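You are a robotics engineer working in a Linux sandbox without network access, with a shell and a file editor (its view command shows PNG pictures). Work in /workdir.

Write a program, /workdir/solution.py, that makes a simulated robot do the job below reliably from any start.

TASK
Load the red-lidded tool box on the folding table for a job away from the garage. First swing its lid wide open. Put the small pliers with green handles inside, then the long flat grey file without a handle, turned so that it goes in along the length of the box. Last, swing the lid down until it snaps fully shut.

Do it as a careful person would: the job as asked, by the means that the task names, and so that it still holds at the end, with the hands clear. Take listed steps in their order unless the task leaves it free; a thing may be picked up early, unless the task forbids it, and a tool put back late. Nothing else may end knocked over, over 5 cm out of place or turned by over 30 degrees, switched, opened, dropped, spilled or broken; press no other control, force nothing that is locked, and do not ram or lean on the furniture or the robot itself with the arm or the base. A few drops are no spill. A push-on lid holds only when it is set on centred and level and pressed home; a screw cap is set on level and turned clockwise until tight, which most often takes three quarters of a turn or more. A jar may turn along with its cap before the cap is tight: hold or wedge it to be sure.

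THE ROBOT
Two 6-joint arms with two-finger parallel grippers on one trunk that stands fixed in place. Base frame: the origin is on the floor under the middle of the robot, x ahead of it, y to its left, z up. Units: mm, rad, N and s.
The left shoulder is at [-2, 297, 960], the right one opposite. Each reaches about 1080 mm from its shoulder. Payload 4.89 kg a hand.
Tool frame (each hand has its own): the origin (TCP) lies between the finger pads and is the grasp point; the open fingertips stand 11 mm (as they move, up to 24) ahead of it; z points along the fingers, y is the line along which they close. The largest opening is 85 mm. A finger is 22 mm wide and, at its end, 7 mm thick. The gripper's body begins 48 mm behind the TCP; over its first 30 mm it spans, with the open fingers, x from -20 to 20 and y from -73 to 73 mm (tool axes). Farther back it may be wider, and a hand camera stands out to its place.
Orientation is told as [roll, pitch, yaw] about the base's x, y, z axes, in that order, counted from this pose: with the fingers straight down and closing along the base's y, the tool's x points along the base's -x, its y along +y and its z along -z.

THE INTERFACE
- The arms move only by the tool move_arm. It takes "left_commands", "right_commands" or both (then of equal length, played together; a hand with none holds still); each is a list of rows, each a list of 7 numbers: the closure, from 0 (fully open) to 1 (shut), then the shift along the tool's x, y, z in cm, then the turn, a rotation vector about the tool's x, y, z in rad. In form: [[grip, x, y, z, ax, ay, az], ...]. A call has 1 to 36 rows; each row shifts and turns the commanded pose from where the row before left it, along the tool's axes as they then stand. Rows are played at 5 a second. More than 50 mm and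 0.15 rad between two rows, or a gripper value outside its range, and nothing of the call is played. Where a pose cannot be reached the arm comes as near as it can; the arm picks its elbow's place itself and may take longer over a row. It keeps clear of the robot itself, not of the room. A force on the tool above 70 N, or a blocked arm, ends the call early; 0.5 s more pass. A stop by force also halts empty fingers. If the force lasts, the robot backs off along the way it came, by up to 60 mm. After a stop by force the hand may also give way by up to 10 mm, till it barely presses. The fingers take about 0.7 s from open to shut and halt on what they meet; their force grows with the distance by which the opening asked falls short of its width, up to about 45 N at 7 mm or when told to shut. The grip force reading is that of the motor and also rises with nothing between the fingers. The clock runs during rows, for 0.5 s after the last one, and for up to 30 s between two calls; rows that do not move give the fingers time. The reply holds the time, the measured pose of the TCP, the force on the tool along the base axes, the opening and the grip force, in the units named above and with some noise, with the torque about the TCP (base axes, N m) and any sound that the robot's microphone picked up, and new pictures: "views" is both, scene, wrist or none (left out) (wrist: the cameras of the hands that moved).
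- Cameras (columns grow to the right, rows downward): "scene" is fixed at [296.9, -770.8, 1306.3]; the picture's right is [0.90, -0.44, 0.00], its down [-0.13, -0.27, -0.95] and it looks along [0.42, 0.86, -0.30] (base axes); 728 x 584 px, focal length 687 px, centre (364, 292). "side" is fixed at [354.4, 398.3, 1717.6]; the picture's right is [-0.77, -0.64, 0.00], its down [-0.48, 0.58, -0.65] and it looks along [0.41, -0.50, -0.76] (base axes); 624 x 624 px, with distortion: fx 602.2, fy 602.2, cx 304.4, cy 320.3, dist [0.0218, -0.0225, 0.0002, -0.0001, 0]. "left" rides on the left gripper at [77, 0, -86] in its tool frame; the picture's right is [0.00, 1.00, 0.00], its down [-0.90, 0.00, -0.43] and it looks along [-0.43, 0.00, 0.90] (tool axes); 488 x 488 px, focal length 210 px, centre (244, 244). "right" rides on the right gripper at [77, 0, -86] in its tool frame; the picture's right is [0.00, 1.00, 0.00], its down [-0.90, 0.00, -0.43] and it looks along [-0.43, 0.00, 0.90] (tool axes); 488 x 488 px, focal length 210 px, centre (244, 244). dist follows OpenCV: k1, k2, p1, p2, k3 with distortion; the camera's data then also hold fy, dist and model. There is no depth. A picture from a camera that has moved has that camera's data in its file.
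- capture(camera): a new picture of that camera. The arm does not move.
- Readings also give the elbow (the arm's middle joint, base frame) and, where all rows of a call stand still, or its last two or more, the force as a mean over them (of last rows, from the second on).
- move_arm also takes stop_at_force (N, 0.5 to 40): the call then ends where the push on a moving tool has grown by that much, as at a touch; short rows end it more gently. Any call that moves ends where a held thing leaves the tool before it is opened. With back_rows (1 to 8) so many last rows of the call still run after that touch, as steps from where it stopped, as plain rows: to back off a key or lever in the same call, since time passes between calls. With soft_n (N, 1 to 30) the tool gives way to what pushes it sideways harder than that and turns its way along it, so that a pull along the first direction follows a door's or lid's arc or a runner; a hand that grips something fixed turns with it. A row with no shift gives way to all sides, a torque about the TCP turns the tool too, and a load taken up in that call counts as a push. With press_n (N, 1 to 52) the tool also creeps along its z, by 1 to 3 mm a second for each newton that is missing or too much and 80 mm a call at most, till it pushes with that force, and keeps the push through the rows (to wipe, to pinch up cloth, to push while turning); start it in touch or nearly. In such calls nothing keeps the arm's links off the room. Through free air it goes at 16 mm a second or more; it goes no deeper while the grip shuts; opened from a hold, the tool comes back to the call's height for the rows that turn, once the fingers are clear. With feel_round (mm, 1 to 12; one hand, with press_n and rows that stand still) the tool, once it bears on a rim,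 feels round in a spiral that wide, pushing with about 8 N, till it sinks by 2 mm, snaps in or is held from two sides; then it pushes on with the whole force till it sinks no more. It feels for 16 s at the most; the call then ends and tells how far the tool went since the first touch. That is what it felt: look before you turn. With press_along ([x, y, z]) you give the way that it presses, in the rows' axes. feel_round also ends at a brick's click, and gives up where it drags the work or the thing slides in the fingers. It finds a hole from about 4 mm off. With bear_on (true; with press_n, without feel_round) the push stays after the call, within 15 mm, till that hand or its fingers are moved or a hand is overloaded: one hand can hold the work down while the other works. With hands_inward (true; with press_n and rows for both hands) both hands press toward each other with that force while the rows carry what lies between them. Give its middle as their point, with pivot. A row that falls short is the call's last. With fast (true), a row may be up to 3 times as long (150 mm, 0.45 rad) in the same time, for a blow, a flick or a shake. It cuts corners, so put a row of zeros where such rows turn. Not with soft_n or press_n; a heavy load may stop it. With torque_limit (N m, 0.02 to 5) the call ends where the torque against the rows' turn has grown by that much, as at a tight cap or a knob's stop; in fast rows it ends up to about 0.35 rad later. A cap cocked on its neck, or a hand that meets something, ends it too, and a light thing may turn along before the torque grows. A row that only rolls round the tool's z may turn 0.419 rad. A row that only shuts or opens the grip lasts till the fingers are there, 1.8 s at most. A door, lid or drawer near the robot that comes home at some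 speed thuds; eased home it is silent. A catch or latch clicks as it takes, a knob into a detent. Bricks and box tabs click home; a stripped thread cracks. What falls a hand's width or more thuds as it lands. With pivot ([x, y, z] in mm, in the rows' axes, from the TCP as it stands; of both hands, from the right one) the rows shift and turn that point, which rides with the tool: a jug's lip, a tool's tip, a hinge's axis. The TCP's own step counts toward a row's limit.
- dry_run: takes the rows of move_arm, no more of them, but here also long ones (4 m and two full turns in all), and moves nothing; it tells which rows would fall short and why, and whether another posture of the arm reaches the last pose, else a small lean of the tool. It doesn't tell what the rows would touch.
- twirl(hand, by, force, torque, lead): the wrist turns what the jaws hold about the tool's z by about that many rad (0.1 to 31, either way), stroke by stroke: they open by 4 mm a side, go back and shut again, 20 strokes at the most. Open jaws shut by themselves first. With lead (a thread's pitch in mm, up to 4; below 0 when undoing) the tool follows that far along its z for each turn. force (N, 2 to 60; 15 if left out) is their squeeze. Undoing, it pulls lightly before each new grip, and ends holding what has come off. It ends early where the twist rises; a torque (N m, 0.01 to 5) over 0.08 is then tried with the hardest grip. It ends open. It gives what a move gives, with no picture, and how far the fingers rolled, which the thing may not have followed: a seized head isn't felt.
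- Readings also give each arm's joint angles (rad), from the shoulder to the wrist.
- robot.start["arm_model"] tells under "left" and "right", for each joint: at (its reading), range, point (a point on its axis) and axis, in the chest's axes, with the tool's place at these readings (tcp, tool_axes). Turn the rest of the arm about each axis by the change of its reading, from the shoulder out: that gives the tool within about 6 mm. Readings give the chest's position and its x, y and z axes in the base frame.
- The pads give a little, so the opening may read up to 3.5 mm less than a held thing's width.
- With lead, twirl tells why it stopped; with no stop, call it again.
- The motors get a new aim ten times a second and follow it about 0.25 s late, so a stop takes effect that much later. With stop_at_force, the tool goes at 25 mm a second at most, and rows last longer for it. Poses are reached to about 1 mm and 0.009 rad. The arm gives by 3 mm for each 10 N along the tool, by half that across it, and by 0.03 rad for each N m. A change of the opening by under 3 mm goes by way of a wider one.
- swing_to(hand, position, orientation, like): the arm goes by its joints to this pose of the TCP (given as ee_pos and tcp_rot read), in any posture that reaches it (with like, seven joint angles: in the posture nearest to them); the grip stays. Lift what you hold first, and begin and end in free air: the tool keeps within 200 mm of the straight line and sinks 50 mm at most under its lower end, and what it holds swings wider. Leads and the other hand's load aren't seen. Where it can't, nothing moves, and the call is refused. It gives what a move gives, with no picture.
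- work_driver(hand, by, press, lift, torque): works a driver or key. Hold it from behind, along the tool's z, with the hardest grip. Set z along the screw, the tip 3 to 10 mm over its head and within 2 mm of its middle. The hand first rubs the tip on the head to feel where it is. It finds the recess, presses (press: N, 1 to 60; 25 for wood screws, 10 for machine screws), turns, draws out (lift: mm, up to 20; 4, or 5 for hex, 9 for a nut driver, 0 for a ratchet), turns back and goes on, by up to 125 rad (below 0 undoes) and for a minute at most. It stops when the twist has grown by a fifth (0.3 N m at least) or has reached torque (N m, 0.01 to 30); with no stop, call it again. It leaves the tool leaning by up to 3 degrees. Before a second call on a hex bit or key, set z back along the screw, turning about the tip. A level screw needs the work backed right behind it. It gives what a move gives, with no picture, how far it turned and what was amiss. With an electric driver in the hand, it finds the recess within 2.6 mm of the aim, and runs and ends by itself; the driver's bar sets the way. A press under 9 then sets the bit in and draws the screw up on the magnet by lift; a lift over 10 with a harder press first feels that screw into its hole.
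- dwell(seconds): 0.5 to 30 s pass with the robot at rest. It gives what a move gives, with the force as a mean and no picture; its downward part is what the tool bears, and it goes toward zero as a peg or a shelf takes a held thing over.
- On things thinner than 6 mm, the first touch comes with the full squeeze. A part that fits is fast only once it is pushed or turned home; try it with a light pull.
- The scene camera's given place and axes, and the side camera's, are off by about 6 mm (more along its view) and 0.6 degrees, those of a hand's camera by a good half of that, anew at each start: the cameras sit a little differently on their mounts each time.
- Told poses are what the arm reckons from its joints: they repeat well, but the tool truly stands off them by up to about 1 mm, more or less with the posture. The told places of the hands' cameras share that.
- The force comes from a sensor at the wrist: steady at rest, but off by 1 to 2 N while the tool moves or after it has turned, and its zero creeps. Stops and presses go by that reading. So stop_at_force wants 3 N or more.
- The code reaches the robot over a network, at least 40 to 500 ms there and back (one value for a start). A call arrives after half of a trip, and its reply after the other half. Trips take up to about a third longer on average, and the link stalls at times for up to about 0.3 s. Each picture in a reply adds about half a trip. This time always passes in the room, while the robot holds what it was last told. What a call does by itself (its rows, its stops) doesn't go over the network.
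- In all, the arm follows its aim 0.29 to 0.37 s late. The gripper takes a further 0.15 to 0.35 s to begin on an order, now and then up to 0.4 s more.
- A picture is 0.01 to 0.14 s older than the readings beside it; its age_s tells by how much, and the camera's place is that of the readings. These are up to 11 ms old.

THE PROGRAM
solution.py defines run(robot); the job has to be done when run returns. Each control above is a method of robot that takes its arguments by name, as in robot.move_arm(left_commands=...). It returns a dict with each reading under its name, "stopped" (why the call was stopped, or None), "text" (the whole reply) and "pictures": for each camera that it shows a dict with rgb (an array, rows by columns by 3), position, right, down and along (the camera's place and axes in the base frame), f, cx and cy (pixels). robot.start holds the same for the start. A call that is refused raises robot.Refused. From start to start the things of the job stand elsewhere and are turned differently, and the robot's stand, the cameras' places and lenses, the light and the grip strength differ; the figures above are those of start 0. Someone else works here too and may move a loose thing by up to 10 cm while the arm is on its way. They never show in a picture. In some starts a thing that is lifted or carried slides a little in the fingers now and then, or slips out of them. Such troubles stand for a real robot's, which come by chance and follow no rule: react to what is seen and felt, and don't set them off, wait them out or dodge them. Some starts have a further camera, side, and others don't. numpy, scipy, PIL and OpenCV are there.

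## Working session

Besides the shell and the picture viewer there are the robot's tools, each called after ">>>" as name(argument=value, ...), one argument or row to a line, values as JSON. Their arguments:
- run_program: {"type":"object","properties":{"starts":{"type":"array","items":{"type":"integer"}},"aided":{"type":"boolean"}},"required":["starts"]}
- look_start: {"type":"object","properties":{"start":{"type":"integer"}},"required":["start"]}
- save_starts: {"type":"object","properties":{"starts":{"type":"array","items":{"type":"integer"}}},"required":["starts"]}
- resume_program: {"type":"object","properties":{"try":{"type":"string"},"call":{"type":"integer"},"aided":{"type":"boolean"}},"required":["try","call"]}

Start 0 reads:
clock: 0.0
left_ee_pos: [371.5, 111.5, 1301.4]
left_tcp_rot: [0.0, 0.002, 0.0]
left_force: [0.0, 0.0, 0.0]
left_torque: [0.0, 0.0, 0.0]
left_opening: 85.3
left_grasp_force: 0.1
left_joint angles: [0.469, -0.094, 0.0, 1.244, 1.148, 1.571, 0.469]
left_elbow: [20.9, 432.0, 1383.1]
right_ee_pos: [444.2, -165.1, 1214.2]
right_tcp_rot: [-0.002, 0.002, 0.002]
right_force: [0.0, 0.0, 0.0]
right_torque: [0.0, 0.0, 0.0]
right_opening: 85.3
right_grasp_force: 0.0
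right_joint angles: [0.291, -0.103, 0.0, 1.484, 1.381, 1.573, 0.29]
right_elbow: [16.0, -426.1, 1383.1]
chest position: [-0.1, -0.0, 960.0]
chest axes: [[1.0, 0.0, 0.0], [0.0, 1.0, 0.0], [0.0, 0.0, 1.0]]
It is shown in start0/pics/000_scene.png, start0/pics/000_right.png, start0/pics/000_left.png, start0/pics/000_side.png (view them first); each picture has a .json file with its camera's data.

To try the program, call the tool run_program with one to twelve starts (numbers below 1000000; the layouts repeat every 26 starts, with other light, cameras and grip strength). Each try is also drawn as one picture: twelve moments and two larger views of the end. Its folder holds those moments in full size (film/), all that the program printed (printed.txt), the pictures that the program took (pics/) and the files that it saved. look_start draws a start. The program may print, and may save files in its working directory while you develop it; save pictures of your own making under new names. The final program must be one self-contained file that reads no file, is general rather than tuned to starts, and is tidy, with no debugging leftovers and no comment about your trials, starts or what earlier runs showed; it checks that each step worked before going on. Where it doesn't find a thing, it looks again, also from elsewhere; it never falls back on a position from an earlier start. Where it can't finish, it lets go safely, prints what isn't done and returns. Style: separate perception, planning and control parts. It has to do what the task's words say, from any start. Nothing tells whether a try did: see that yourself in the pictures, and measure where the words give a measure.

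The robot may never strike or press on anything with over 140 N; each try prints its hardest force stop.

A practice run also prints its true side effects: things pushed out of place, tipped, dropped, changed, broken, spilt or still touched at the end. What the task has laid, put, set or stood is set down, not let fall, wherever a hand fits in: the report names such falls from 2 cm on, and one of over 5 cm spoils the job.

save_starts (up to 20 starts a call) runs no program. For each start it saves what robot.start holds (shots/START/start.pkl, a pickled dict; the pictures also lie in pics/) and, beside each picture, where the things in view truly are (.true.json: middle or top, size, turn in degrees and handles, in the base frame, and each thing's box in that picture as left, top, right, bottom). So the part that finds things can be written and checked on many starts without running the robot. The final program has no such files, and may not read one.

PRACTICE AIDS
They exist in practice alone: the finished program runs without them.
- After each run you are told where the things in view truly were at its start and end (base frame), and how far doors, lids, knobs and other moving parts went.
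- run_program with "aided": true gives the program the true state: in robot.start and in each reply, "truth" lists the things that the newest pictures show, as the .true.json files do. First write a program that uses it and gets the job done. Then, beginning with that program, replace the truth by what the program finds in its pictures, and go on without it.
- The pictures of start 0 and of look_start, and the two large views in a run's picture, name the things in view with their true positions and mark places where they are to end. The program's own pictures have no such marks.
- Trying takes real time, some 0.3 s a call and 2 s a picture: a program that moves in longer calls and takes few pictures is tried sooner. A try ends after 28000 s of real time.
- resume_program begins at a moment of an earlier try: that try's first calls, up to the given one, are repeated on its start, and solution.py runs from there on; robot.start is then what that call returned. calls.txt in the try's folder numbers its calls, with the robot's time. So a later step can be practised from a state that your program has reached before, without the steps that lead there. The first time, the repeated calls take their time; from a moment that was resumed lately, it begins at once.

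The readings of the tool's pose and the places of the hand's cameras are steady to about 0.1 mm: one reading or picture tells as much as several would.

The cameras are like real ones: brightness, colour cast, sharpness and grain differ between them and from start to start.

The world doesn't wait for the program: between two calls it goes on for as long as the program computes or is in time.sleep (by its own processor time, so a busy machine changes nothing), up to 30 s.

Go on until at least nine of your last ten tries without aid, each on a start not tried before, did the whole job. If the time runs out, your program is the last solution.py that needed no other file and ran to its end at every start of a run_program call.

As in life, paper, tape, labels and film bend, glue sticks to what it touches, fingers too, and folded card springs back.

```bash
cd /workdir && ls -laR . | head -50 && cat start0/pics/*.json && nproc && free -g && python3 -c "import cv2, numpy, scipy; print(cv2.__version__, numpy.__version__, scipy.__version__)"; python3 --version; pip list 2>/dev/null
```

```text
.:
total 16
drwxr-xr-x  4 agent agent 4096 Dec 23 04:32 .
drwxr-xr-x 22 root  root  4096 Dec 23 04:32 ..
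drwxr-xr-x  2 agent agent 4096 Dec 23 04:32 pics
drwxr-xr-x  3 agent agent 4096 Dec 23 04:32 start0

./pics:
total 8
drwxr-xr-x 2 agent agent 4096 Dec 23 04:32 .
drwxr-xr-x 4 agent agent 4096 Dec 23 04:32 ..

./start0:
total 12
drwxr-xr-x 3 agent agent 4096 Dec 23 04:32 .
drwxr-xr-x 4 agent agent 4096 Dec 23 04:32 ..
drwxr-xr-x 2 agent agent 4096 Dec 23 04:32 pics

./start0/pics:
total 2228
drwxr-xr-x 2 agent agent   4096 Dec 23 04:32 .
drwxr-xr-x 3 agent agent   4096 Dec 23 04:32 ..
-rw-r--r-- 1 agent agent    193 Jan  1  1970 000_left.json
-rw-r--r-- 1 agent agent 423772 Jan  1  1970 000_left.png
-rw-r--r-- 1 agent agent    196 Jan  1  1970 000_right.json
-rw-r--r-- 1 agent agent 400115 Jan  1  1970 000_right.png
-rw-r--r-- 1 agent agent    196 Jan  1  1970 000_scene.json
-rw-r--r-- 1 agent agent 746519 Jan  1  1970 000_scene.png
-rw-r--r-- 1 agent agent    274 Jan  1  1970 000_side.json
-rw-r--r-- 1 agent agent 677421 Jan  1  1970 000_side.png
{"position": [295.0, 111.5, 1388.4], "right": [-0.0013, 1.0, 0.0009], "down": [0.9035, 0.0008, 0.4287], "along": [0.4287, 0.0013, -0.9035], "f": 209.8, "cx": 244.0, "cy": 244.0, "age_s": 0.044}{"position": [367.5, -165.4, 1300.6], "right": [-0.0021, 1.0, -0.0011], "down": [0.9035, 0.0023, 0.4285], "along": [0.4285, -0.0001, -0.9035], "f": 209.8, "cx": 244.0, "cy": 244.0, "age_s": 0.024}{"position": [296.9, -770.8, 1306.3], "right": [0.8983, -0.4395, 0.0], "down": [-0.1324, -0.2707, -0.9535], "along": [0.419, 0.8565, -0.3014], "f": 687.1, "cx": 364.0, "cy": 292.0, "age_s": 0.051}{"position": [354.4, 398.3, 1717.6], "right": [-0.7721, -0.6356, 0.0], "down": [-0.4814, 0.5847, -0.653], "along": [0.415, -0.5041, -0.7574], "f": 602.2, "cx": 304.4, "cy": 320.3, "fy": 602.2, "dist": [0.0218, -0.0225, 0.0002, -0.0001, 0], "model": "radial",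 "age_s": 0.018}2
               total        used        free      shared  buff/cache   available
Mem:               3           0           3           0           0           3
Swap:              0           0           0
4.12.0 2.3.5 1.16.1
Python 3.13.15
```

View /workdir/start0/pics/000_scene.png

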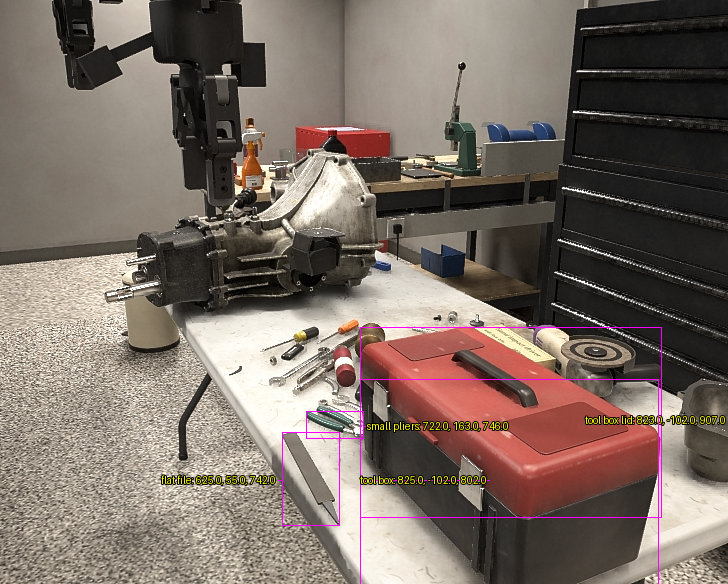

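View /workdir/start0/pics/000_right.png

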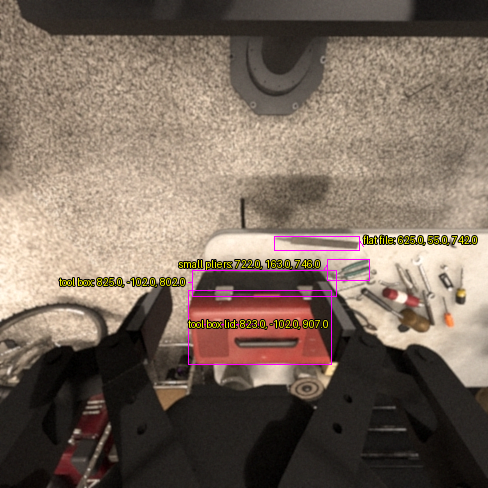

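View /workdir/start0/pics/000_left.png

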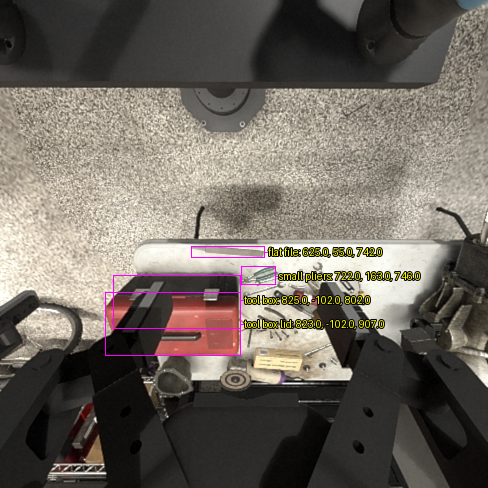

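View /workdir/start0/pics/000_side.png

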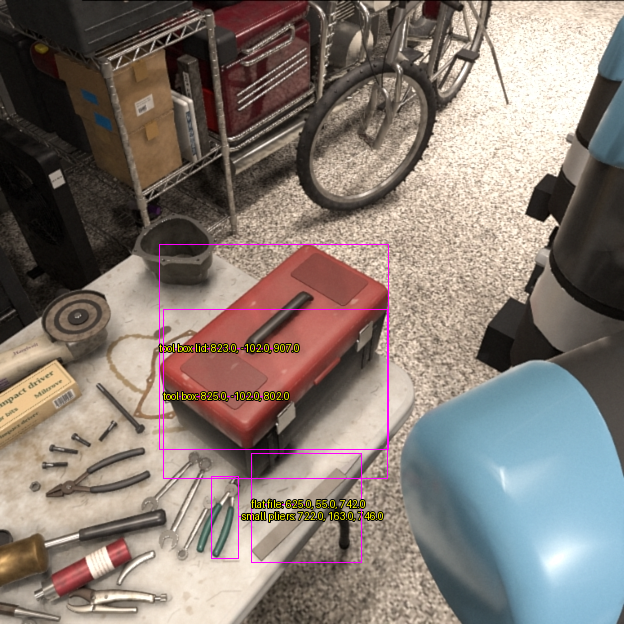

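>>> save_starts(
  starts=[0,1,2,3,4,5,6,7,8,9,10,11,12],
)

```text
shots/0: start.pkl, pics/000_scene.true.json, pics/000_right.true.json, pics/000_left.true.json, pics/000_side.true.json
shots/1: start.pkl, pics/000_scene.true.json, pics/000_right.true.json, pics/000_left.true.json, pics/000_side.true.json
shots/2: start.pkl, pics/000_scene.true.json, pics/000_right.true.json, pics/000_left.true.json, pics/000_side.true.json
shots/3: start.pkl, pics/000_scene.true.json, pics/000_right.true.json, pics/000_left.true.json, pics/000_side.true.json
shots/4: start.pkl, pics/000_scene.true.json, pics/000_right.true.json, pics/000_left.true.json, pics/000_side.true.json
shots/5: start.pkl, pics/000_scene.true.json, pics/000_right.true.json, pics/000_left.true.json, pics/000_side.true.json
shots/6: start.pkl, pics/000_scene.true.json, pics/000_right.true.json, pics/000_left.true.json, pics/000_side.true.json
shots/7: start.pkl, pics/000_scene.true.json, pics/000_right.true.json, pics/000_left.true.json, pics/000_side.true.json
shots/8: start.pkl, pics/000_scene.true.json, pics/000_right.true.json, pics/000_left.true.json, pics/000_side.true.json
shots/9: start.pkl, pics/000_scene.true.json, pics/000_right.true.json, pics/000_left.true.json, pics/000_side.true.json
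shots/10: start.pkl, pics/000_scene.true.json, pics/000_right.true.json, pics/000_left.true.json, pics/000_side.true.json
shots/11: start.pkl, pics/000_scene.true.json, pics/000_right.true.json, pics/000_left.true.json, pics/000_side.true.json
shots/12: start.pkl, pics/000_scene.true.json, pics/000_right.true.json, pics/000_left.true.json, pics/000_side.true.json
```

```bash
cd /workdir && ls -R shots/0 && cat shots/0/pics/000_scene.true.json && echo && python3 -c "
import pickle
s=pickle.load(open('shots/0/start.pkl','rb'))
for k,v in s.items():
    if k=='pictures':
        for n,p in v.items():
            print(n,{a:(b if a!='rgb' else b.shape) for a,b in p.items()})
    else: print(k,repr(v))
"
```

```text
shots/0:
pics
start.pkl

shots/0/pics:
000_left.json
000_left.png
000_left.true.json
000_right.json
000_right.png
000_right.true.json
000_scene.json
000_scene.png
000_scene.true.json
000_side.json
000_side.png
000_side.true.json
{"time_s": 0.0, "things": [{"name": "tool box lid", "centre": [823.0, -102.0, 907.0], "handles": [[717.0, -102.0, 870.0]], "moves": "turns", "axis": [0.0, 1.0, 0.0], "pivot": [931.0, -102.0, 865.0], "now": -0.0, "shut_open": [0.0, 105.0], "box": [360, 327, 661, 517]}, {"name": "small pliers", "centre": [722.0, 163.0, 746.0], "size": [136.0, 33.0, 12.0], "yaw": 113.0, "tilt": 0, "foot_top_z": [740.0, 752.0], "box": [306, 411, 363, 438]}, {"name": "tool box", "centre": [825.0, -102.0, 802.0], "size": [400.0, 208.0, 123.0], "yaw": -90.0, "tilt": 0, "foot_top_z": [740.0, 864.0], "box": [360, 379, 658, 584]}, {"name": "flat file", "centre": [625.0, 55.0, 742.0], "size": [253.0, 25.0, 4.0], "yaw": -95.0, "tilt": 0, "foot_top_z": [740.0, 744.0], "box": [282, 432, 339, 525]}]}
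stopped None
text 'clock: 0.0\nleft_ee_pos: [371.5, 111.5, 1301.4]\nleft_tcp_rot: [0.0, 0.002, 0.0]\nleft_force: [0.0, 0.0, 0.0]\nleft_torque: [0.0, 0.0, 0.0]\nleft_opening: 85.3\nleft_grasp_force: 0.1\nleft_joint angles: [0.469, -0.094, 0.0, 1.244, 1.148, 1.571, 0.469]\nleft_elbow: [20.9, 432.0, 1383.1]\nright_ee_pos: [444.2, -165.1, 1214.2]\nright_tcp_rot: [-0.002, 0.002, 0.002]\nright_force: [0.0, 0.0, 0.0]\nright_torque: [0.0, 0.0, 0.0]\nright_opening: 85.3\nright_grasp_force: 0.0\nright_joint angles: [0.291, -0.103, 0.0, 1.484, 1.381, 1.573, 0.29]\nright_elbow: [16.0, -426.1, 1383.1]\nchest position: [-0.1, -0.0, 960.0]\nchest axes: [[1.0, 0.0, 0.0], [0.0, 1.0, 0.0], [0.0, 0.0, 1.0]]'
clock 0.0
left_ee_pos [371.5, 111.5, 1301.4]
left_tcp_rot [0.0, 0.002, 0.0]
left_force [0.0, 0.0, 0.0]
left_torque [0.0, 0.0, 0.0]
left_opening 85.3
left_grasp_force 0.1
left_joint angles [0.469, -0.094, 0.0, 1.244, 1.148, 1.571, 0.469]
left_elbow [20.9, 432.0, 1383.1]
right_ee_pos [444.2, -165.1, 1214.2]
right_tcp_rot [-0.002, 0.002, 0.002]
right_force [0.0, 0.0, 0.0]
right_torque [0.0, 0.0, 0.0]
right_opening 85.3
right_grasp_force 0.0
right_joint angles [0.291, -0.103, 0.0, 1.484, 1.381, 1.573, 0.29]
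right_elbow [16.0, -426.1, 1383.1]
chest position [-0.1, -0.0, 960.0]
chest axes [[1.0, 0.0, 0.0], [0.0, 1.0, 0.0], [0.0, 0.0, 1.0]]
scene {'position': array([ 296.9, -770.8, 1306.3]), 'right': array([ 0.8983, -0.4395,  0.    ]), 'down': array([-0.1324, -0.2707, -0.9535]), 'along': array([ 0.419 ,  0.8565, -0.3014]), 'f': 687.1, 'cx': 364.0, 'cy': 292.0, 'age_s': 0.051, 'rgb': (584, 728, 3)}
right {'position': array([ 367.5, -165.4, 1300.6]), 'right': array([-0.0021,  1.    , -0.0011]), 'down': array([0.9035, 0.0023, 0.4285]), 'along': array([ 4.285e-01, -1.000e-04, -9.035e-01]), 'f': 209.8, 'cx': 244.0, 'cy': 244.0, 'age_s': 0.024, 'rgb': (488, 488, 3)}
left {'position': array([ 295. ,  111.5, 1388.4]), 'right': array([-1.3e-03,  1.0e+00,  9.0e-04]), 'down': array([9.035e-01, 8.000e-04, 4.287e-01]), 'along': array([ 0.4287,  0.0013, -0.9035]), 'f': 209.8, 'cx': 244.0, 'cy': 244.0, 'age_s': 0.044, 'rgb': (488, 488, 3)}
side {'position': array([ 354.4,  398.3, 1717.6]), 'right': array([-0.7721, -0.6356,  0.    ]), 'down': array([-0.4814,  0.5847, -0.653 ]), 'along': array([ 0.415 , -0.5041, -0.7574]), 'f': 602.2, 'cx': 304.4, 'cy': 320.3, 'fy': 602.2, 'dist': array([ 0.0218, -0.0225,  0.0002, -0.0001,  0.    ]), 'model': 'radial', 'age_s': 0.018, 'rgb': (624, 624, 3)}
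arm_model {'left': {'at': [0.46932, -0.09442, 0.0, 1.2439, 1.1486, 1.57027, 0.47002], 'range': [[-2.96706, 2.96706], [-1.65806, 1.95477], [0.0, 0.0], [0.03491, 2.86234], [-1.15192, 4.76475], [-2.96706, 2.96706], [-3.05433, 3.05433]], 'point': [[60.0, 420.0, 0.0], [-2.4, 296.9, 0.0], [-2.4, 296.9, 0.0], [21.1, 431.9, 423.1], [340.1, 270.1, 583.5], [282.7, 156.8, 583.5], [371.7, 111.6, 483.4]], 'axis': [[0.0, 0.0, -1.0], [0.4523, 0.8919, 0.0], [0.0, 0.0, 0.0], [0.4523, 0.8919, 0.0], [-0.4523, -0.8919, 0.0], [0.8919, -0.4523, -0.0007], [0.0009, 0.0002, 1.0]], 'slides': [False, False, False, False, False, False, False], 'tcp': [371.6, 111.6, 341.4], 'tool_axes': [[-1.0, -0.0007, 0.0009], [-0.0007, 1.0, -0.0002], [-0.0009, -0.0002, -1.0]]}, 'right': {'at': [0.29164, -0.10228, 0.0, 1.48423, 1.38021, 1.57219, 0.29025], 'range': [[-2.96706, 2.96706], [-1.65806, 1.95477], [0.0, 0.0], [0.03491, 2.86234], [-1.15192, 4.76475], [-2.96706, 2.96706], [-3.05433, 3.05433]], 'point': [[60.0, -420.0, 0.0], [20.3, -287.8, 0.0], [20.3, -287.8, 0.0], [16.5, -425.8, 422.8], [385.2, -315.1, 496.4], [348.7, -193.4, 496.4], [444.4, -164.9, 396.2]], 'axis': [[0.0, 0.0, 1.0], [-0.2875, 0.9578, 0.0], [0.0, 0.0, 0.0], [-0.2875, 0.9578, 0.0], [0.2875, -0.9578, 0.0], [-0.9578, -0.2875, 0.0017], [-0.0012, -0.0018, -1.0]], 'slides': [False, False, False, False, False, False, False], 'tcp': [444.2, -165.1, 254.2], 'tool_axes': [[-1.0, -0.0013, 0.0012], [-0.0013, 1.0, -0.0018], [-0.0012, -0.0018, -1.0]]}}
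```

>>> save_starts(
  starts=[13,14,15,16,17,18,19,20,21,22,23,24,25],
)

```text
shots/13: start.pkl, pics/000_scene.true.json, pics/000_right.true.json, pics/000_left.true.json, pics/000_side.true.json
shots/14: start.pkl, pics/000_scene.true.json, pics/000_right.true.json, pics/000_left.true.json, pics/000_side.true.json
shots/15: start.pkl, pics/000_scene.true.json, pics/000_right.true.json, pics/000_left.true.json, pics/000_side.true.json
shots/16: start.pkl, pics/000_scene.true.json, pics/000_right.true.json, pics/000_left.true.json, pics/000_side.true.json
shots/17: start.pkl, pics/000_scene.true.json, pics/000_right.true.json, pics/000_left.true.json, pics/000_side.true.json
shots/18: start.pkl, pics/000_scene.true.json, pics/000_right.true.json, pics/000_left.true.json, pics/000_side.true.json
shots/19: start.pkl, pics/000_scene.true.json, pics/000_right.true.json, pics/000_left.true.json, pics/000_side.true.json
shots/20: start.pkl, pics/000_scene.true.json, pics/000_right.true.json, pics/000_left.true.json, pics/000_side.true.json
shots/21: start.pkl, pics/000_scene.true.json, pics/000_right.true.json, pics/000_left.true.json, pics/000_side.true.json
shots/22: start.pkl, pics/000_scene.true.json, pics/000_right.true.json, pics/000_left.true.json, pics/000_side.true.json
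shots/23: start.pkl, pics/000_scene.true.json, pics/000_right.true.json, pics/000_left.true.json, pics/000_side.true.json
shots/24: start.pkl, pics/000_scene.true.json, pics/000_right.true.json, pics/000_left.true.json, pics/000_side.true.json
shots/25: start.pkl, pics/000_scene.true.json, pics/000_right.true.json, pics/000_left.true.json, pics/000_side.true.json
```

```bash
cd /workdir && cat > summ.py <<'E'
import pickle, json, glob, sys
import numpy as np
for i in range(26):
    s=pickle.load(open(f'shots/{i}/start.pkl','rb'))
    T={}
    for f in glob.glob(f'shots/{i}/pics/*.true.json'):
        for t in json.load(open(f))['things']: T[t['name']]=t
    print(i, list(s['pictures']), 'chest',s['chest position'], 'L',s['left_ee_pos'],'R',s['right_ee_pos'], 'scene', s['pictures']['scene']['position'])
    for n in sorted(T):
        t=T[n]
        print('    ',n,{k:v for k,v in t.items() if k not in('name','box','moves','tilt')})
E
python3 summ.py
```

```text
0 ['scene', 'right', 'left', 'side'] chest [-0.1, -0.0, 960.0] L [371.5, 111.5, 1301.4] R [444.2, -165.1, 1214.2] scene [ 296.9 -770.8 1306.3]
     flat file {'centre': [625.0, 55.0, 742.0], 'size': [253.0, 25.0, 4.0], 'yaw': -95.0, 'foot_top_z': [740.0, 744.0]}
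     small pliers {'centre': [722.0, 163.0, 746.0], 'size': [136.0, 33.0, 12.0], 'yaw': 113.0, 'foot_top_z': [740.0, 752.0]}
     tool box {'centre': [825.0, -102.0, 802.0], 'size': [400.0, 208.0, 123.0], 'yaw': -90.0, 'foot_top_z': [740.0, 864.0]}
     tool box lid {'centre': [823.0, -102.0, 907.0], 'handles': [[717.0, -102.0, 870.0]], 'axis': [0.0, 1.0, 0.0], 'pivot': [931.0, -102.0, 865.0], 'now': -0.0, 'shut_open': [0.0, 105.0]}
1 ['scene', 'right', 'left', 'side'] chest [0.1, 0.2, 960.1] L [359.9, 144.5, 1267.8] R [335.0, -195.4, 1310.8] scene [  31.2 -656.6 1202.9]
     flat file {'centre': [596.0, 42.0, 742.0], 'size': [253.0, 25.0, 4.0], 'yaw': -90.0, 'foot_top_z': [740.0, 744.0]}
     small pliers {'centre': [672.0, 163.0, 746.0], 'size': [136.0, 33.0, 12.0], 'yaw': 113.0, 'foot_top_z': [740.0, 752.0]}
     tool box {'centre': [775.0, -103.0, 802.0], 'size': [400.0, 208.0, 123.0], 'yaw': -90.0, 'foot_top_z': [740.0, 864.0]}
     tool box lid {'centre': [773.0, -103.0, 907.0], 'handles': [[667.0, -103.0, 870.0]], 'axis': [0.0, 1.0, 0.0], 'pivot': [880.0, -102.0, 865.0], 'now': -0.0, 'shut_open': [0.0, 105.0]}
2 ['scene', 'right', 'left', 'side'] chest [-0.0, 0.0, 959.9] L [431.0, 198.9, 1254.7] R [546.6, -256.6, 1208.8] scene [ 551.7 -828.5 1364.7]
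     flat file {'centre': [574.0, 73.0, 742.0], 'size': [253.0, 25.0, 4.0], 'yaw': -92.0, 'foot_top_z': [740.0, 744.0]}
     small pliers {'centre': [672.0, 163.0, 746.0], 'size': [136.0, 33.0, 12.0], 'yaw': 113.0, 'foot_top_z': [740.0, 752.0]}
     tool box {'centre': [775.0, -103.0, 802.0], 'size': [400.0, 208.0, 123.0], 'yaw': -90.0, 'foot_top_z': [740.0, 864.0]}
     tool box lid {'centre': [773.0, -103.0, 907.0], 'handles': [[667.0, -103.0, 870.0]], 'axis': [0.0, 1.0, 0.0], 'pivot': [880.0, -102.0, 865.0], 'now': -0.0, 'shut_open': [0.0, 105.0]}
3 ['scene', 'right', 'left', 'side'] chest [-0.1, 0.0, 960.3] L [348.0, 171.8, 1309.9] R [416.9, -225.9, 1268.4] scene [  72.5 -584.  1325.1]
     flat file {'centre': [592.0, -38.0, 742.0], 'size': [253.0, 25.0, 4.0], 'yaw': -81.0, 'foot_top_z': [740.0, 744.0]}
     small pliers {'centre': [672.0, 213.0, 746.0], 'size': [136.0, 33.0, 12.0], 'yaw': 113.0, 'foot_top_z': [740.0, 752.0]}
     tool box {'centre': [775.0, -53.0, 802.0], 'size': [400.0, 208.0, 123.0], 'yaw': -90.0, 'foot_top_z': [740.0, 864.0]}
     tool box lid {'centre': [773.0, -53.0, 907.0], 'handles': [[667.0, -53.0, 870.0]], 'axis': [0.0, 1.0, 0.0], 'pivot': [880.0, -52.0, 865.0], 'now': -0.0, 'shut_open': [0.0, 105.0]}
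4 ['scene', 'right', 'left', 'side'] chest [-0.1, -0.1, 960.0] L [370.9, 114.7, 1303.5] R [518.7, -212.6, 1214.1] scene [  83.1 -600.6 1348.3]
     flat file {'centre': [642.0, 80.0, 742.0], 'size': [253.0, 25.0, 4.0], 'yaw': -86.0, 'foot_top_z': [740.0, 744.0]}
     small pliers {'centre': [722.0, 163.0, 746.0], 'size': [136.0, 33.0, 12.0], 'yaw': 113.0, 'foot_top_z': [740.0, 752.0]}
     tool box {'centre': [825.0, -103.0, 802.0], 'size': [400.0, 208.0, 123.0], 'yaw': -90.0, 'foot_top_z': [740.0, 864.0]}
     tool box lid {'centre': [823.0, -103.0, 907.0], 'handles': [[717.0, -103.0, 870.0]], 'axis': [0.0, 1.0, 0.0], 'pivot': [930.0, -102.0, 865.0], 'now': -0.0, 'shut_open': [0.0, 105.0]}
5 ['scene', 'right', 'left', 'side'] chest [-0.1, -0.0, 960.1] L [441.9, 172.5, 1254.9] R [360.4, -143.9, 1316.7] scene [ 362.7  823.7 1233.4]
     flat file {'centre': [674.0, -1.0, 742.0], 'size': [253.0, 25.0, 4.0], 'yaw': -96.0, 'foot_top_z': [740.0, 744.0]}
     small pliers {'centre': [722.0, 213.0, 746.0], 'size': [136.0, 33.0, 12.0], 'yaw': 113.0, 'foot_top_z': [740.0, 752.0]}
     tool box {'centre': [825.0, -52.0, 802.0], 'size': [400.0, 208.0, 123.0], 'yaw': -90.0, 'foot_top_z': [740.0, 864.0]}
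     tool box lid {'centre': [823.0, -52.0, 907.0], 'handles': [[717.0, -52.0, 870.0]], 'axis': [0.0, 1.0, 0.0], 'pivot': [931.0, -52.0, 865.0], 'now': -0.0, 'shut_open': [0.0, 105.0]}
6 ['scene', 'right', 'left', 'side'] chest [0.2, 0.0, 959.9] L [502.1, 249.3, 1235.2] R [366.7, -127.3, 1276.6] scene [  41.6 -942.8 1438.8]
     flat file {'centre': [622.0, -17.0, 742.0], 'size': [253.0, 25.0, 4.0], 'yaw': -94.0, 'foot_top_z': [740.0, 744.0]}
     small pliers {'centre': [672.0, 213.0, 746.0], 'size': [136.0, 33.0, 12.0], 'yaw': 113.0, 'foot_top_z': [740.0, 752.0]}
     tool box {'centre': [775.0, -53.0, 802.0], 'size': [400.0, 208.0, 123.0], 'yaw': -90.0, 'foot_top_z': [740.0, 864.0]}
     tool box lid {'centre': [773.0, -53.0, 907.0], 'handles': [[667.0, -53.0, 870.0]], 'axis': [0.0, 1.0, 0.0], 'pivot': [880.0, -52.0, 865.0], 'now': -0.0, 'shut_open': [0.0, 105.0]}
7 ['scene', 'right', 'left', 'side'] chest [-0.0, 0.2, 960.0] L [402.8, 250.0, 1276.0] R [371.3, -114.0, 1312.2] scene [  76.3 -589.8 1213.3]
     flat file {'centre': [601.0, 253.0, 742.0], 'size': [253.0, 25.0, 4.0], 'yaw': -91.0, 'foot_top_z': [740.0, 744.0]}
     small pliers {'centre': [672.0, 213.0, 746.0], 'size': [136.0, 33.0, 12.0], 'yaw': 113.0, 'foot_top_z': [740.0, 752.0]}
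     tool box {'centre': [775.0, -53.0, 802.0], 'size': [400.0, 208.0, 123.0], 'yaw': -90.0, 'foot_top_z': [740.0, 864.0]}
     tool box lid {'centre': [773.0, -53.0, 907.0], 'handles': [[667.0, -53.0, 870.0]], 'axis': [0.0, 1.0, 0.0], 'pivot': [880.0, -52.0, 865.0], 'now': -0.0, 'shut_open': [0.0, 105.0]}
8 ['scene', 'right', 'left', 'side'] chest [0.1, 0.0, 960.0] L [378.3, 85.7, 1246.4] R [323.2, -216.0, 1312.7] scene [ -31.3 -640.2 1195.5]
     flat file {'centre': [582.0, 61.0, 742.0], 'size': [253.0, 25.0, 4.0], 'yaw': -86.0, 'foot_top_z': [740.0, 744.0]}
     small pliers {'centre': [672.0, 113.0, 746.0], 'size': [136.0, 33.0, 12.0], 'yaw': 113.0, 'foot_top_z': [740.0, 752.0]}
     tool box {'centre': [775.0, -153.0, 802.0], 'size': [400.0, 208.0, 123.0], 'yaw': -90.0, 'foot_top_z': [740.0, 864.0]}
     tool box lid {'centre': [773.0, -153.0, 907.0], 'handles': [[667.0, -153.0, 870.0]], 'axis': [0.0, 1.0, 0.0], 'pivot': [880.0, -152.0, 865.0], 'now': -0.0, 'shut_open': [0.0, 105.0]}
9 ['scene', 'right', 'left', 'side'] chest [-0.1, -0.1, 960.0] L [350.1, 165.9, 1286.4] R [506.4, -240.4, 1210.1] scene [ 341.5  767.8 1193.2]
     flat file {'centre': [589.0, 94.0, 742.0], 'size': [253.0, 25.0, 4.0], 'yaw': -88.0, 'foot_top_z': [740.0, 744.0]}
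     small pliers {'centre': [672.0, 163.0, 746.0], 'size': [136.0, 33.0, 12.0], 'yaw': 113.0, 'foot_top_z': [740.0, 752.0]}
     tool box {'centre': [775.0, -103.0, 802.0], 'size': [400.0, 208.0, 123.0], 'yaw': -90.0, 'foot_top_z': [740.0, 864.0]}
     tool box lid {'centre': [773.0, -103.0, 907.0], 'handles': [[667.0, -103.0, 870.0]], 'axis': [0.0, 1.0, 0.0], 'pivot': [880.0, -102.0, 865.0], 'now': -0.0, 'shut_open': [0.0, 105.0]}
10 ['scene', 'right', 'left', 'side'] chest [0.0, -0.1, 959.9] L [456.9, 126.6, 1215.4] R [514.1, -224.3, 1214.2] scene [ 239.  -742.8 1237.7]
     flat file {'centre': [642.0, 13.0, 742.0], 'size': [253.0, 25.0, 4.0], 'yaw': -94.0, 'foot_top_z': [740.0, 744.0]}
     small pliers {'centre': [722.0, 163.0, 746.0], 'size': [136.0, 33.0, 12.0], 'yaw': 113.0, 'foot_top_z': [740.0, 752.0]}
     tool box {'centre': [825.0, -103.0, 802.0], 'size': [400.0, 208.0, 123.0], 'yaw': -90.0, 'foot_top_z': [740.0, 864.0]}
     tool box lid {'centre': [823.0, -103.0, 907.0], 'handles': [[717.0, -103.0, 870.0]], 'axis': [0.0, 1.0, 0.0], 'pivot': [930.0, -102.0, 865.0], 'now': -0.0, 'shut_open': [0.0, 105.0]}
11 ['scene', 'right', 'left', 'side'] chest [-0.1, 0.0, 960.0] L [519.2, 211.4, 1214.2] R [489.3, -273.3, 1229.0] scene [ 251.9 -721.5 1373. ]
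     flat file {'centre': [596.0, -44.0, 742.0], 'size': [253.0, 25.0, 4.0], 'yaw': -105.0, 'foot_top_z': [740.0, 744.0]}
     small pliers {'centre': [672.0, 163.0, 746.0], 'size': [136.0, 33.0, 12.0], 'yaw': 113.0, 'foot_top_z': [740.0, 752.0]}
     tool box {'centre': [775.0, -103.0, 802.0], 'size': [400.0, 208.0, 123.0], 'yaw': -90.0, 'foot_top_z': [740.0, 864.0]}
     tool box lid {'centre': [773.0, -103.0, 907.0], 'handles': [[667.0, -103.0, 870.0]], 'axis': [0.0, 1.0, 0.0], 'pivot': [880.0, -102.0, 865.0], 'now': -0.0, 'shut_open': [0.0, 105.0]}
12 ['scene', 'right', 'left', 'side'] chest [0.2, 0.0, 960.0] L [376.1, 95.6, 1227.6] R [409.1, -239.5, 1277.1] scene [ 279.5 -820.2 1308.8]
     flat file {'centre': [579.0, 47.0, 742.0], 'size': [253.0, 25.0, 4.0], 'yaw': -95.0, 'foot_top_z': [740.0, 744.0]}
     small pliers {'centre': [672.0, 113.0, 746.0], 'size': [136.0, 33.0, 12.0], 'yaw': 113.0, 'foot_top_z': [740.0, 752.0]}
     tool box {'centre': [775.0, -153.0, 802.0], 'size': [400.0, 208.0, 123.0], 'yaw': -90.0, 'foot_top_z': [740.0, 864.0]}
     tool box lid {'centre': [773.0, -153.0, 907.0], 'handles': [[667.0, -153.0, 870.0]], 'axis': [0.0, 1.0, 0.0], 'pivot': [880.0, -152.0, 865.0], 'now': -0.0, 'shut_open': [0.0, 105.0]}
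13 ['scene', 'right', 'left', 'side'] chest [-0.2, -0.0, 960.1] L [367.5, 122.9, 1306.7] R [417.8, -223.0, 1249.2] scene [ 527.1  761.1 1343.6]
     flat file {'centre': [582.0, -53.0, 742.0], 'size': [253.0, 25.0, 4.0], 'yaw': -87.0, 'foot_top_z': [740.0, 744.0]}
     small pliers {'centre': [672.0, 163.0, 746.0], 'size': [136.0, 33.0, 12.0], 'yaw': 113.0, 'foot_top_z': [740.0, 752.0]}
     tool box {'centre': [775.0, -103.0, 802.0], 'size': [400.0, 208.0, 123.0], 'yaw': -90.0, 'foot_top_z': [740.0, 864.0]}
     tool box lid {'centre': [773.0, -103.0, 907.0], 'handles': [[667.0, -103.0, 870.0]], 'axis': [0.0, 1.0, 0.0], 'pivot': [880.0, -102.0, 865.0], 'now': -0.0, 'shut_open': [0.0, 105.0]}
14 ['scene', 'right', 'left', 'side'] chest [-0.1, 0.0, 960.0] L [371.1, 112.9, 1247.4] R [421.0, -218.7, 1251.4] scene [ 347.2  721.6 1355.4]
     flat file {'centre': [583.0, 145.0, 742.0], 'size': [253.0, 25.0, 4.0], 'yaw': 96.0, 'foot_top_z': [740.0, 744.0]}
     small pliers {'centre': [672.0, 113.0, 746.0], 'size': [136.0, 33.0, 12.0], 'yaw': 113.0, 'foot_top_z': [740.0, 752.0]}
     tool box {'centre': [775.0, -153.0, 802.0], 'size': [400.0, 208.0, 123.0], 'yaw': -90.0, 'foot_top_z': [740.0, 864.0]}
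     tool box lid {'centre': [773.0, -153.0, 907.0], 'handles': [[667.0, -153.0, 870.0]], 'axis': [0.0, 1.0, 0.0], 'pivot': [880.0, -152.0, 865.0], 'now': -0.0, 'shut_open': [0.0, 105.0]}
15 ['scene', 'right', 'left', 'side'] chest [0.1, 0.0, 960.0] L [371.0, 115.8, 1286.5] R [327.9, -206.1, 1308.4] scene [ 223.9 -855.4 1175.1]
     flat file {'centre': [631.0, 9.0, 742.0], 'size': [253.0, 25.0, 4.0], 'yaw': -91.0, 'foot_top_z': [740.0, 744.0]}
     small pliers {'centre': [672.0, 113.0, 746.0], 'size': [136.0, 33.0, 12.0], 'yaw': 113.0, 'foot_top_z': [740.0, 752.0]}
     tool box {'centre': [761.0, -180.0, 801.0], 'size': [400.0, 208.0, 123.0], 'yaw': -87.0, 'foot_top_z': [740.0, 863.0]}
     tool box lid {'centre': [760.0, -180.0, 907.0], 'handles': [[654.0, -185.0, 870.0]], 'axis': [-0.05, 1.0, 0.0], 'pivot': [867.0, -175.0, 864.0], 'now': -0.0, 'shut_open': [0.0, 105.0]}
16 ['scene', 'right', 'left', 'side'] chest [0.1, 0.1, 959.9] L [360.8, 143.6, 1273.6] R [414.7, -229.8, 1270.4] scene [ 223.2  663.4 1234.6]
     flat file {'centre': [624.0, -75.0, 742.0], 'size': [253.0, 25.0, 4.0], 'yaw': -92.0, 'foot_top_z': [740.0, 744.0]}
     small pliers {'centre': [722.0, 113.0, 746.0], 'size': [136.0, 33.0, 12.0], 'yaw': 113.0, 'foot_top_z': [740.0, 752.0]}
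     tool box {'centre': [825.0, -153.0, 802.0], 'size': [400.0, 208.0, 123.0], 'yaw': -90.0, 'foot_top_z': [740.0, 864.0]}
     tool box lid {'centre': [823.0, -153.0, 907.0], 'handles': [[717.0, -153.0, 870.0]], 'axis': [0.0, 1.0, 0.0], 'pivot': [930.0, -152.0, 865.0], 'now': -0.0, 'shut_open': [0.0, 105.0]}
17 ['scene', 'right', 'left', 'side'] chest [0.1, -0.1, 960.1] L [362.8, 137.7, 1288.1] R [441.5, -174.2, 1251.5] scene [  88.1  569.3 1281.6]
     flat file {'centre': [630.0, 60.0, 742.0], 'size': [253.0, 25.0, 4.0], 'yaw': -100.0, 'foot_top_z': [740.0, 744.0]}
     small pliers {'centre': [722.0, 163.0, 746.0], 'size': [136.0, 33.0, 12.0], 'yaw': 113.0, 'foot_top_z': [740.0, 752.0]}
     tool box {'centre': [804.0, -122.0, 801.0], 'size': [400.0, 208.0, 123.0], 'yaw': -89.0, 'foot_top_z': [740.0, 863.0]}
     tool box lid {'centre': [803.0, -122.0, 907.0], 'handles': [[697.0, -125.0, 870.0]], 'axis': [-0.02, 1.0, 0.0], 'pivot': [910.0, -120.0, 864.0], 'now': -0.0, 'shut_open': [0.0, 105.0]}
18 ['scene', 'right', 'left', 'side'] chest [0.1, -0.1, 959.9] L [446.6, 158.6, 1229.8] R [358.6, -148.3, 1272.9] scene [ 211.9 -673.1 1315.2]
     flat file {'centre': [602.0, 122.0, 742.0], 'size': [253.0, 25.0, 4.0], 'yaw': -89.0, 'foot_top_z': [740.0, 744.0]}
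     small pliers {'centre': [672.0, 213.0, 746.0], 'size': [136.0, 33.0, 12.0], 'yaw': 113.0, 'foot_top_z': [740.0, 752.0]}
     tool box {'centre': [775.0, -52.0, 802.0], 'size': [400.0, 208.0, 123.0], 'yaw': -90.0, 'foot_top_z': [740.0, 864.0]}
     tool box lid {'centre': [773.0, -52.0, 907.0], 'handles': [[667.0, -52.0, 870.0]], 'axis': [0.0, 1.0, 0.0], 'pivot': [881.0, -52.0, 865.0], 'now': -0.0, 'shut_open': [0.0, 105.0]}
19 ['scene', 'right', 'left', 'side'] chest [0.3, 0.0, 960.0] L [377.3, 91.1, 1296.2] R [330.5, -203.5, 1312.8] scene [ 322.7 -841.1 1322.1]
     flat file {'centre': [576.0, -31.0, 742.0], 'size': [253.0, 25.0, 4.0], 'yaw': -91.0, 'foot_top_z': [740.0, 744.0]}
     small pliers {'centre': [672.0, 113.0, 746.0], 'size': [136.0, 33.0, 12.0], 'yaw': 113.0, 'foot_top_z': [740.0, 752.0]}
     tool box {'centre': [775.0, -153.0, 802.0], 'size': [400.0, 208.0, 123.0], 'yaw': -90.0, 'foot_top_z': [740.0, 864.0]}
     tool box lid {'centre': [773.0, -153.0, 907.0], 'handles': [[667.0, -153.0, 870.0]], 'axis': [0.0, 1.0, 0.0], 'pivot': [880.0, -152.0, 865.0], 'now': -0.0, 'shut_open': [0.0, 105.0]}
20 ['scene', 'right', 'left', 'side'] chest [-0.1, 0.1, 960.0] L [443.2, 167.9, 1241.0] R [427.6, -204.9, 1257.9] scene [  69.2 -613.6 1342.1]
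     flat file {'centre': [588.0, 22.0, 742.0], 'size': [253.0, 25.0, 4.0], 'yaw': -92.0, 'foot_top_z': [740.0, 744.0]}
     small pliers {'centre': [672.0, 163.0, 746.0], 'size': [136.0, 33.0, 12.0], 'yaw': 113.0, 'foot_top_z': [740.0, 752.0]}
     tool box {'centre': [775.0, -103.0, 802.0], 'size': [400.0, 208.0, 123.0], 'yaw': -90.0, 'foot_top_z': [740.0, 864.0]}
     tool box lid {'centre': [773.0, -103.0, 907.0], 'handles': [[667.0, -103.0, 870.0]], 'axis': [0.0, 1.0, 0.0], 'pivot': [880.0, -102.0, 865.0], 'now': -0.0, 'shut_open': [0.0, 105.0]}
21 ['scene', 'right', 'left', 'side'] chest [0.0, -0.2, 960.0] L [358.6, 147.5, 1267.0] R [490.6, -271.3, 1213.0] scene [ 631.8  780.5 1327.1]
     flat file {'centre': [645.0, -84.0, 742.0], 'size': [253.0, 25.0, 4.0], 'yaw': -94.0, 'foot_top_z': [740.0, 744.0]}
     small pliers {'centre': [722.0, 163.0, 746.0], 'size': [136.0, 33.0, 12.0], 'yaw': 113.0, 'foot_top_z': [740.0, 752.0]}
     tool box {'centre': [825.0, -103.0, 802.0], 'size': [400.0, 208.0, 123.0], 'yaw': -90.0, 'foot_top_z': [740.0, 864.0]}
     tool box lid {'centre': [823.0, -103.0, 907.0], 'handles': [[717.0, -103.0, 870.0]], 'axis': [0.0, 1.0, 0.0], 'pivot': [930.0, -102.0, 865.0], 'now': -0.0, 'shut_open': [0.0, 105.0]}
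22 ['scene', 'right', 'left', 'side'] chest [0.2, -0.2, 960.1] L [453.0, 140.7, 1221.7] R [359.6, -145.8, 1292.1] scene [  31.3 -976.7 1509.4]
     flat file {'centre': [582.0, 14.0, 742.0], 'size': [253.0, 25.0, 4.0], 'yaw': -101.0, 'foot_top_z': [740.0, 744.0]}
     small pliers {'centre': [672.0, 163.0, 746.0], 'size': [136.0, 33.0, 12.0], 'yaw': 113.0, 'foot_top_z': [740.0, 752.0]}
     tool box {'centre': [775.0, -102.0, 802.0], 'size': [400.0, 208.0, 123.0], 'yaw': -90.0, 'foot_top_z': [740.0, 864.0]}
     tool box lid {'centre': [773.0, -102.0, 907.0], 'handles': [[667.0, -102.0, 870.0]], 'axis': [0.0, 1.0, 0.0], 'pivot': [881.0, -102.0, 865.0], 'now': -0.0, 'shut_open': [0.0, 105.0]}
23 ['scene', 'right', 'left', 'side'] chest [0.1, -0.0, 960.1] L [418.1, 224.1, 1255.8] R [369.9, -117.4, 1271.8] scene [  88.  -634.3 1213.2]
     flat file {'centre': [631.0, 109.0, 742.0], 'size': [253.0, 25.0, 4.0], 'yaw': -91.0, 'foot_top_z': [740.0, 744.0]}
     small pliers {'centre': [672.0, 213.0, 746.0], 'size': [136.0, 33.0, 12.0], 'yaw': 113.0, 'foot_top_z': [740.0, 752.0]}
     tool box {'centre': [757.0, -79.0, 801.0], 'size': [400.0, 208.0, 123.0], 'yaw': -91.0, 'foot_top_z': [740.0, 863.0]}
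     tool box lid {'centre': [756.0, -79.0, 907.0], 'handles': [[650.0, -78.0, 870.0]], 'axis': [0.01, 1.0, 0.0], 'pivot': [863.0, -81.0, 864.0], 'now': -0.0, 'shut_open': [0.0, 105.0]}
24 ['scene', 'right', 'left', 'side'] chest [-0.2, 0.1, 960.0] L [430.3, 199.5, 1265.9] R [352.9, -160.3, 1304.5] scene [ 305.9 -728.8 1331.9]
     flat file {'centre': [626.0, 255.0, 742.0], 'size': [253.0, 25.0, 4.0], 'yaw': 85.0, 'foot_top_z': [740.0, 744.0]}
     small pliers {'centre': [722.0, 163.0, 746.0], 'size': [136.0, 33.0, 12.0], 'yaw': 113.0, 'foot_top_z': [740.0, 752.0]}
     tool box {'centre': [825.0, -102.0, 802.0], 'size': [400.0, 208.0, 123.0], 'yaw': -90.0, 'foot_top_z': [740.0, 864.0]}
     tool box lid {'centre': [823.0, -102.0, 907.0], 'handles': [[717.0, -102.0, 870.0]], 'axis': [0.0, 1.0, 0.0], 'pivot': [931.0, -102.0, 865.0], 'now': -0.0, 'shut_open': [0.0, 105.0]}
25 ['scene', 'right', 'left', 'side'] chest [0.1, 0.0, 959.8] L [424.7, 210.5, 1274.2] R [371.2, -113.8, 1242.7] scene [ 504.2 -781.9 1319.5]
     flat file {'centre': [592.0, 68.0, 742.0], 'size': [253.0, 25.0, 4.0], 'yaw': -95.0, 'foot_top_z': [740.0, 744.0]}
     small pliers {'centre': [672.0, 213.0, 746.0], 'size': [136.0, 33.0, 12.0], 'yaw': 113.0, 'foot_top_z': [740.0, 752.0]}
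     tool box {'centre': [775.0, -52.0, 802.0], 'size': [400.0, 208.0, 123.0], 'yaw': -90.0, 'foot_top_z': [740.0, 864.0]}
     tool box lid {'centre': [773.0, -52.0, 907.0], 'handles': [[667.0, -52.0, 870.0]], 'axis': [0.0, 1.0, 0.0], 'pivot': [881.0, -52.0, 865.0], 'now': -0.0, 'shut_open': [0.0, 105.0]}
```

```bash
cd /workdir && mkdir -p v && cat > mont.py <<'E'
import sys, cv2, numpy as np
def mont(imgs, cols, out, scale=1.0):
    imgs=[cv2.resize(i,None,fx=scale,fy=scale,interpolation=cv2.INTER_AREA if scale<1 else cv2.INTER_CUBIC) if scale!=1 else i for i in imgs]
    h=max(i.shape[0] for i in imgs); w=max(i.shape[1] for i in imgs)
    rows=(len(imgs)+cols-1)//cols
    M=np.zeros((rows*h,cols*w,3),np.uint8)
    for k,i in enumerate(imgs):
        M[(k//cols)*h:(k//cols)*h+i.shape[0],(k%cols)*w:(k%cols)*w+i.shape[1]]=i
    cv2.imwrite(out,M)
if __name__=='__main__':
    out=sys.argv[1]; cols=int(sys.argv[2]); sc=float(sys.argv[3])
    mont([cv2.imread(f) for f in sys.argv[4:]],cols,out,sc)
E
python3 mont.py v/a.png 3 0.8 shots/{5,7,15,23,14,24}/pics/000_side.png; python3 mont.py v/b.png 3 0.75 shots/{5,7,15,23,14,24}/pics/000_scene.png
```

```text
(no output)
```

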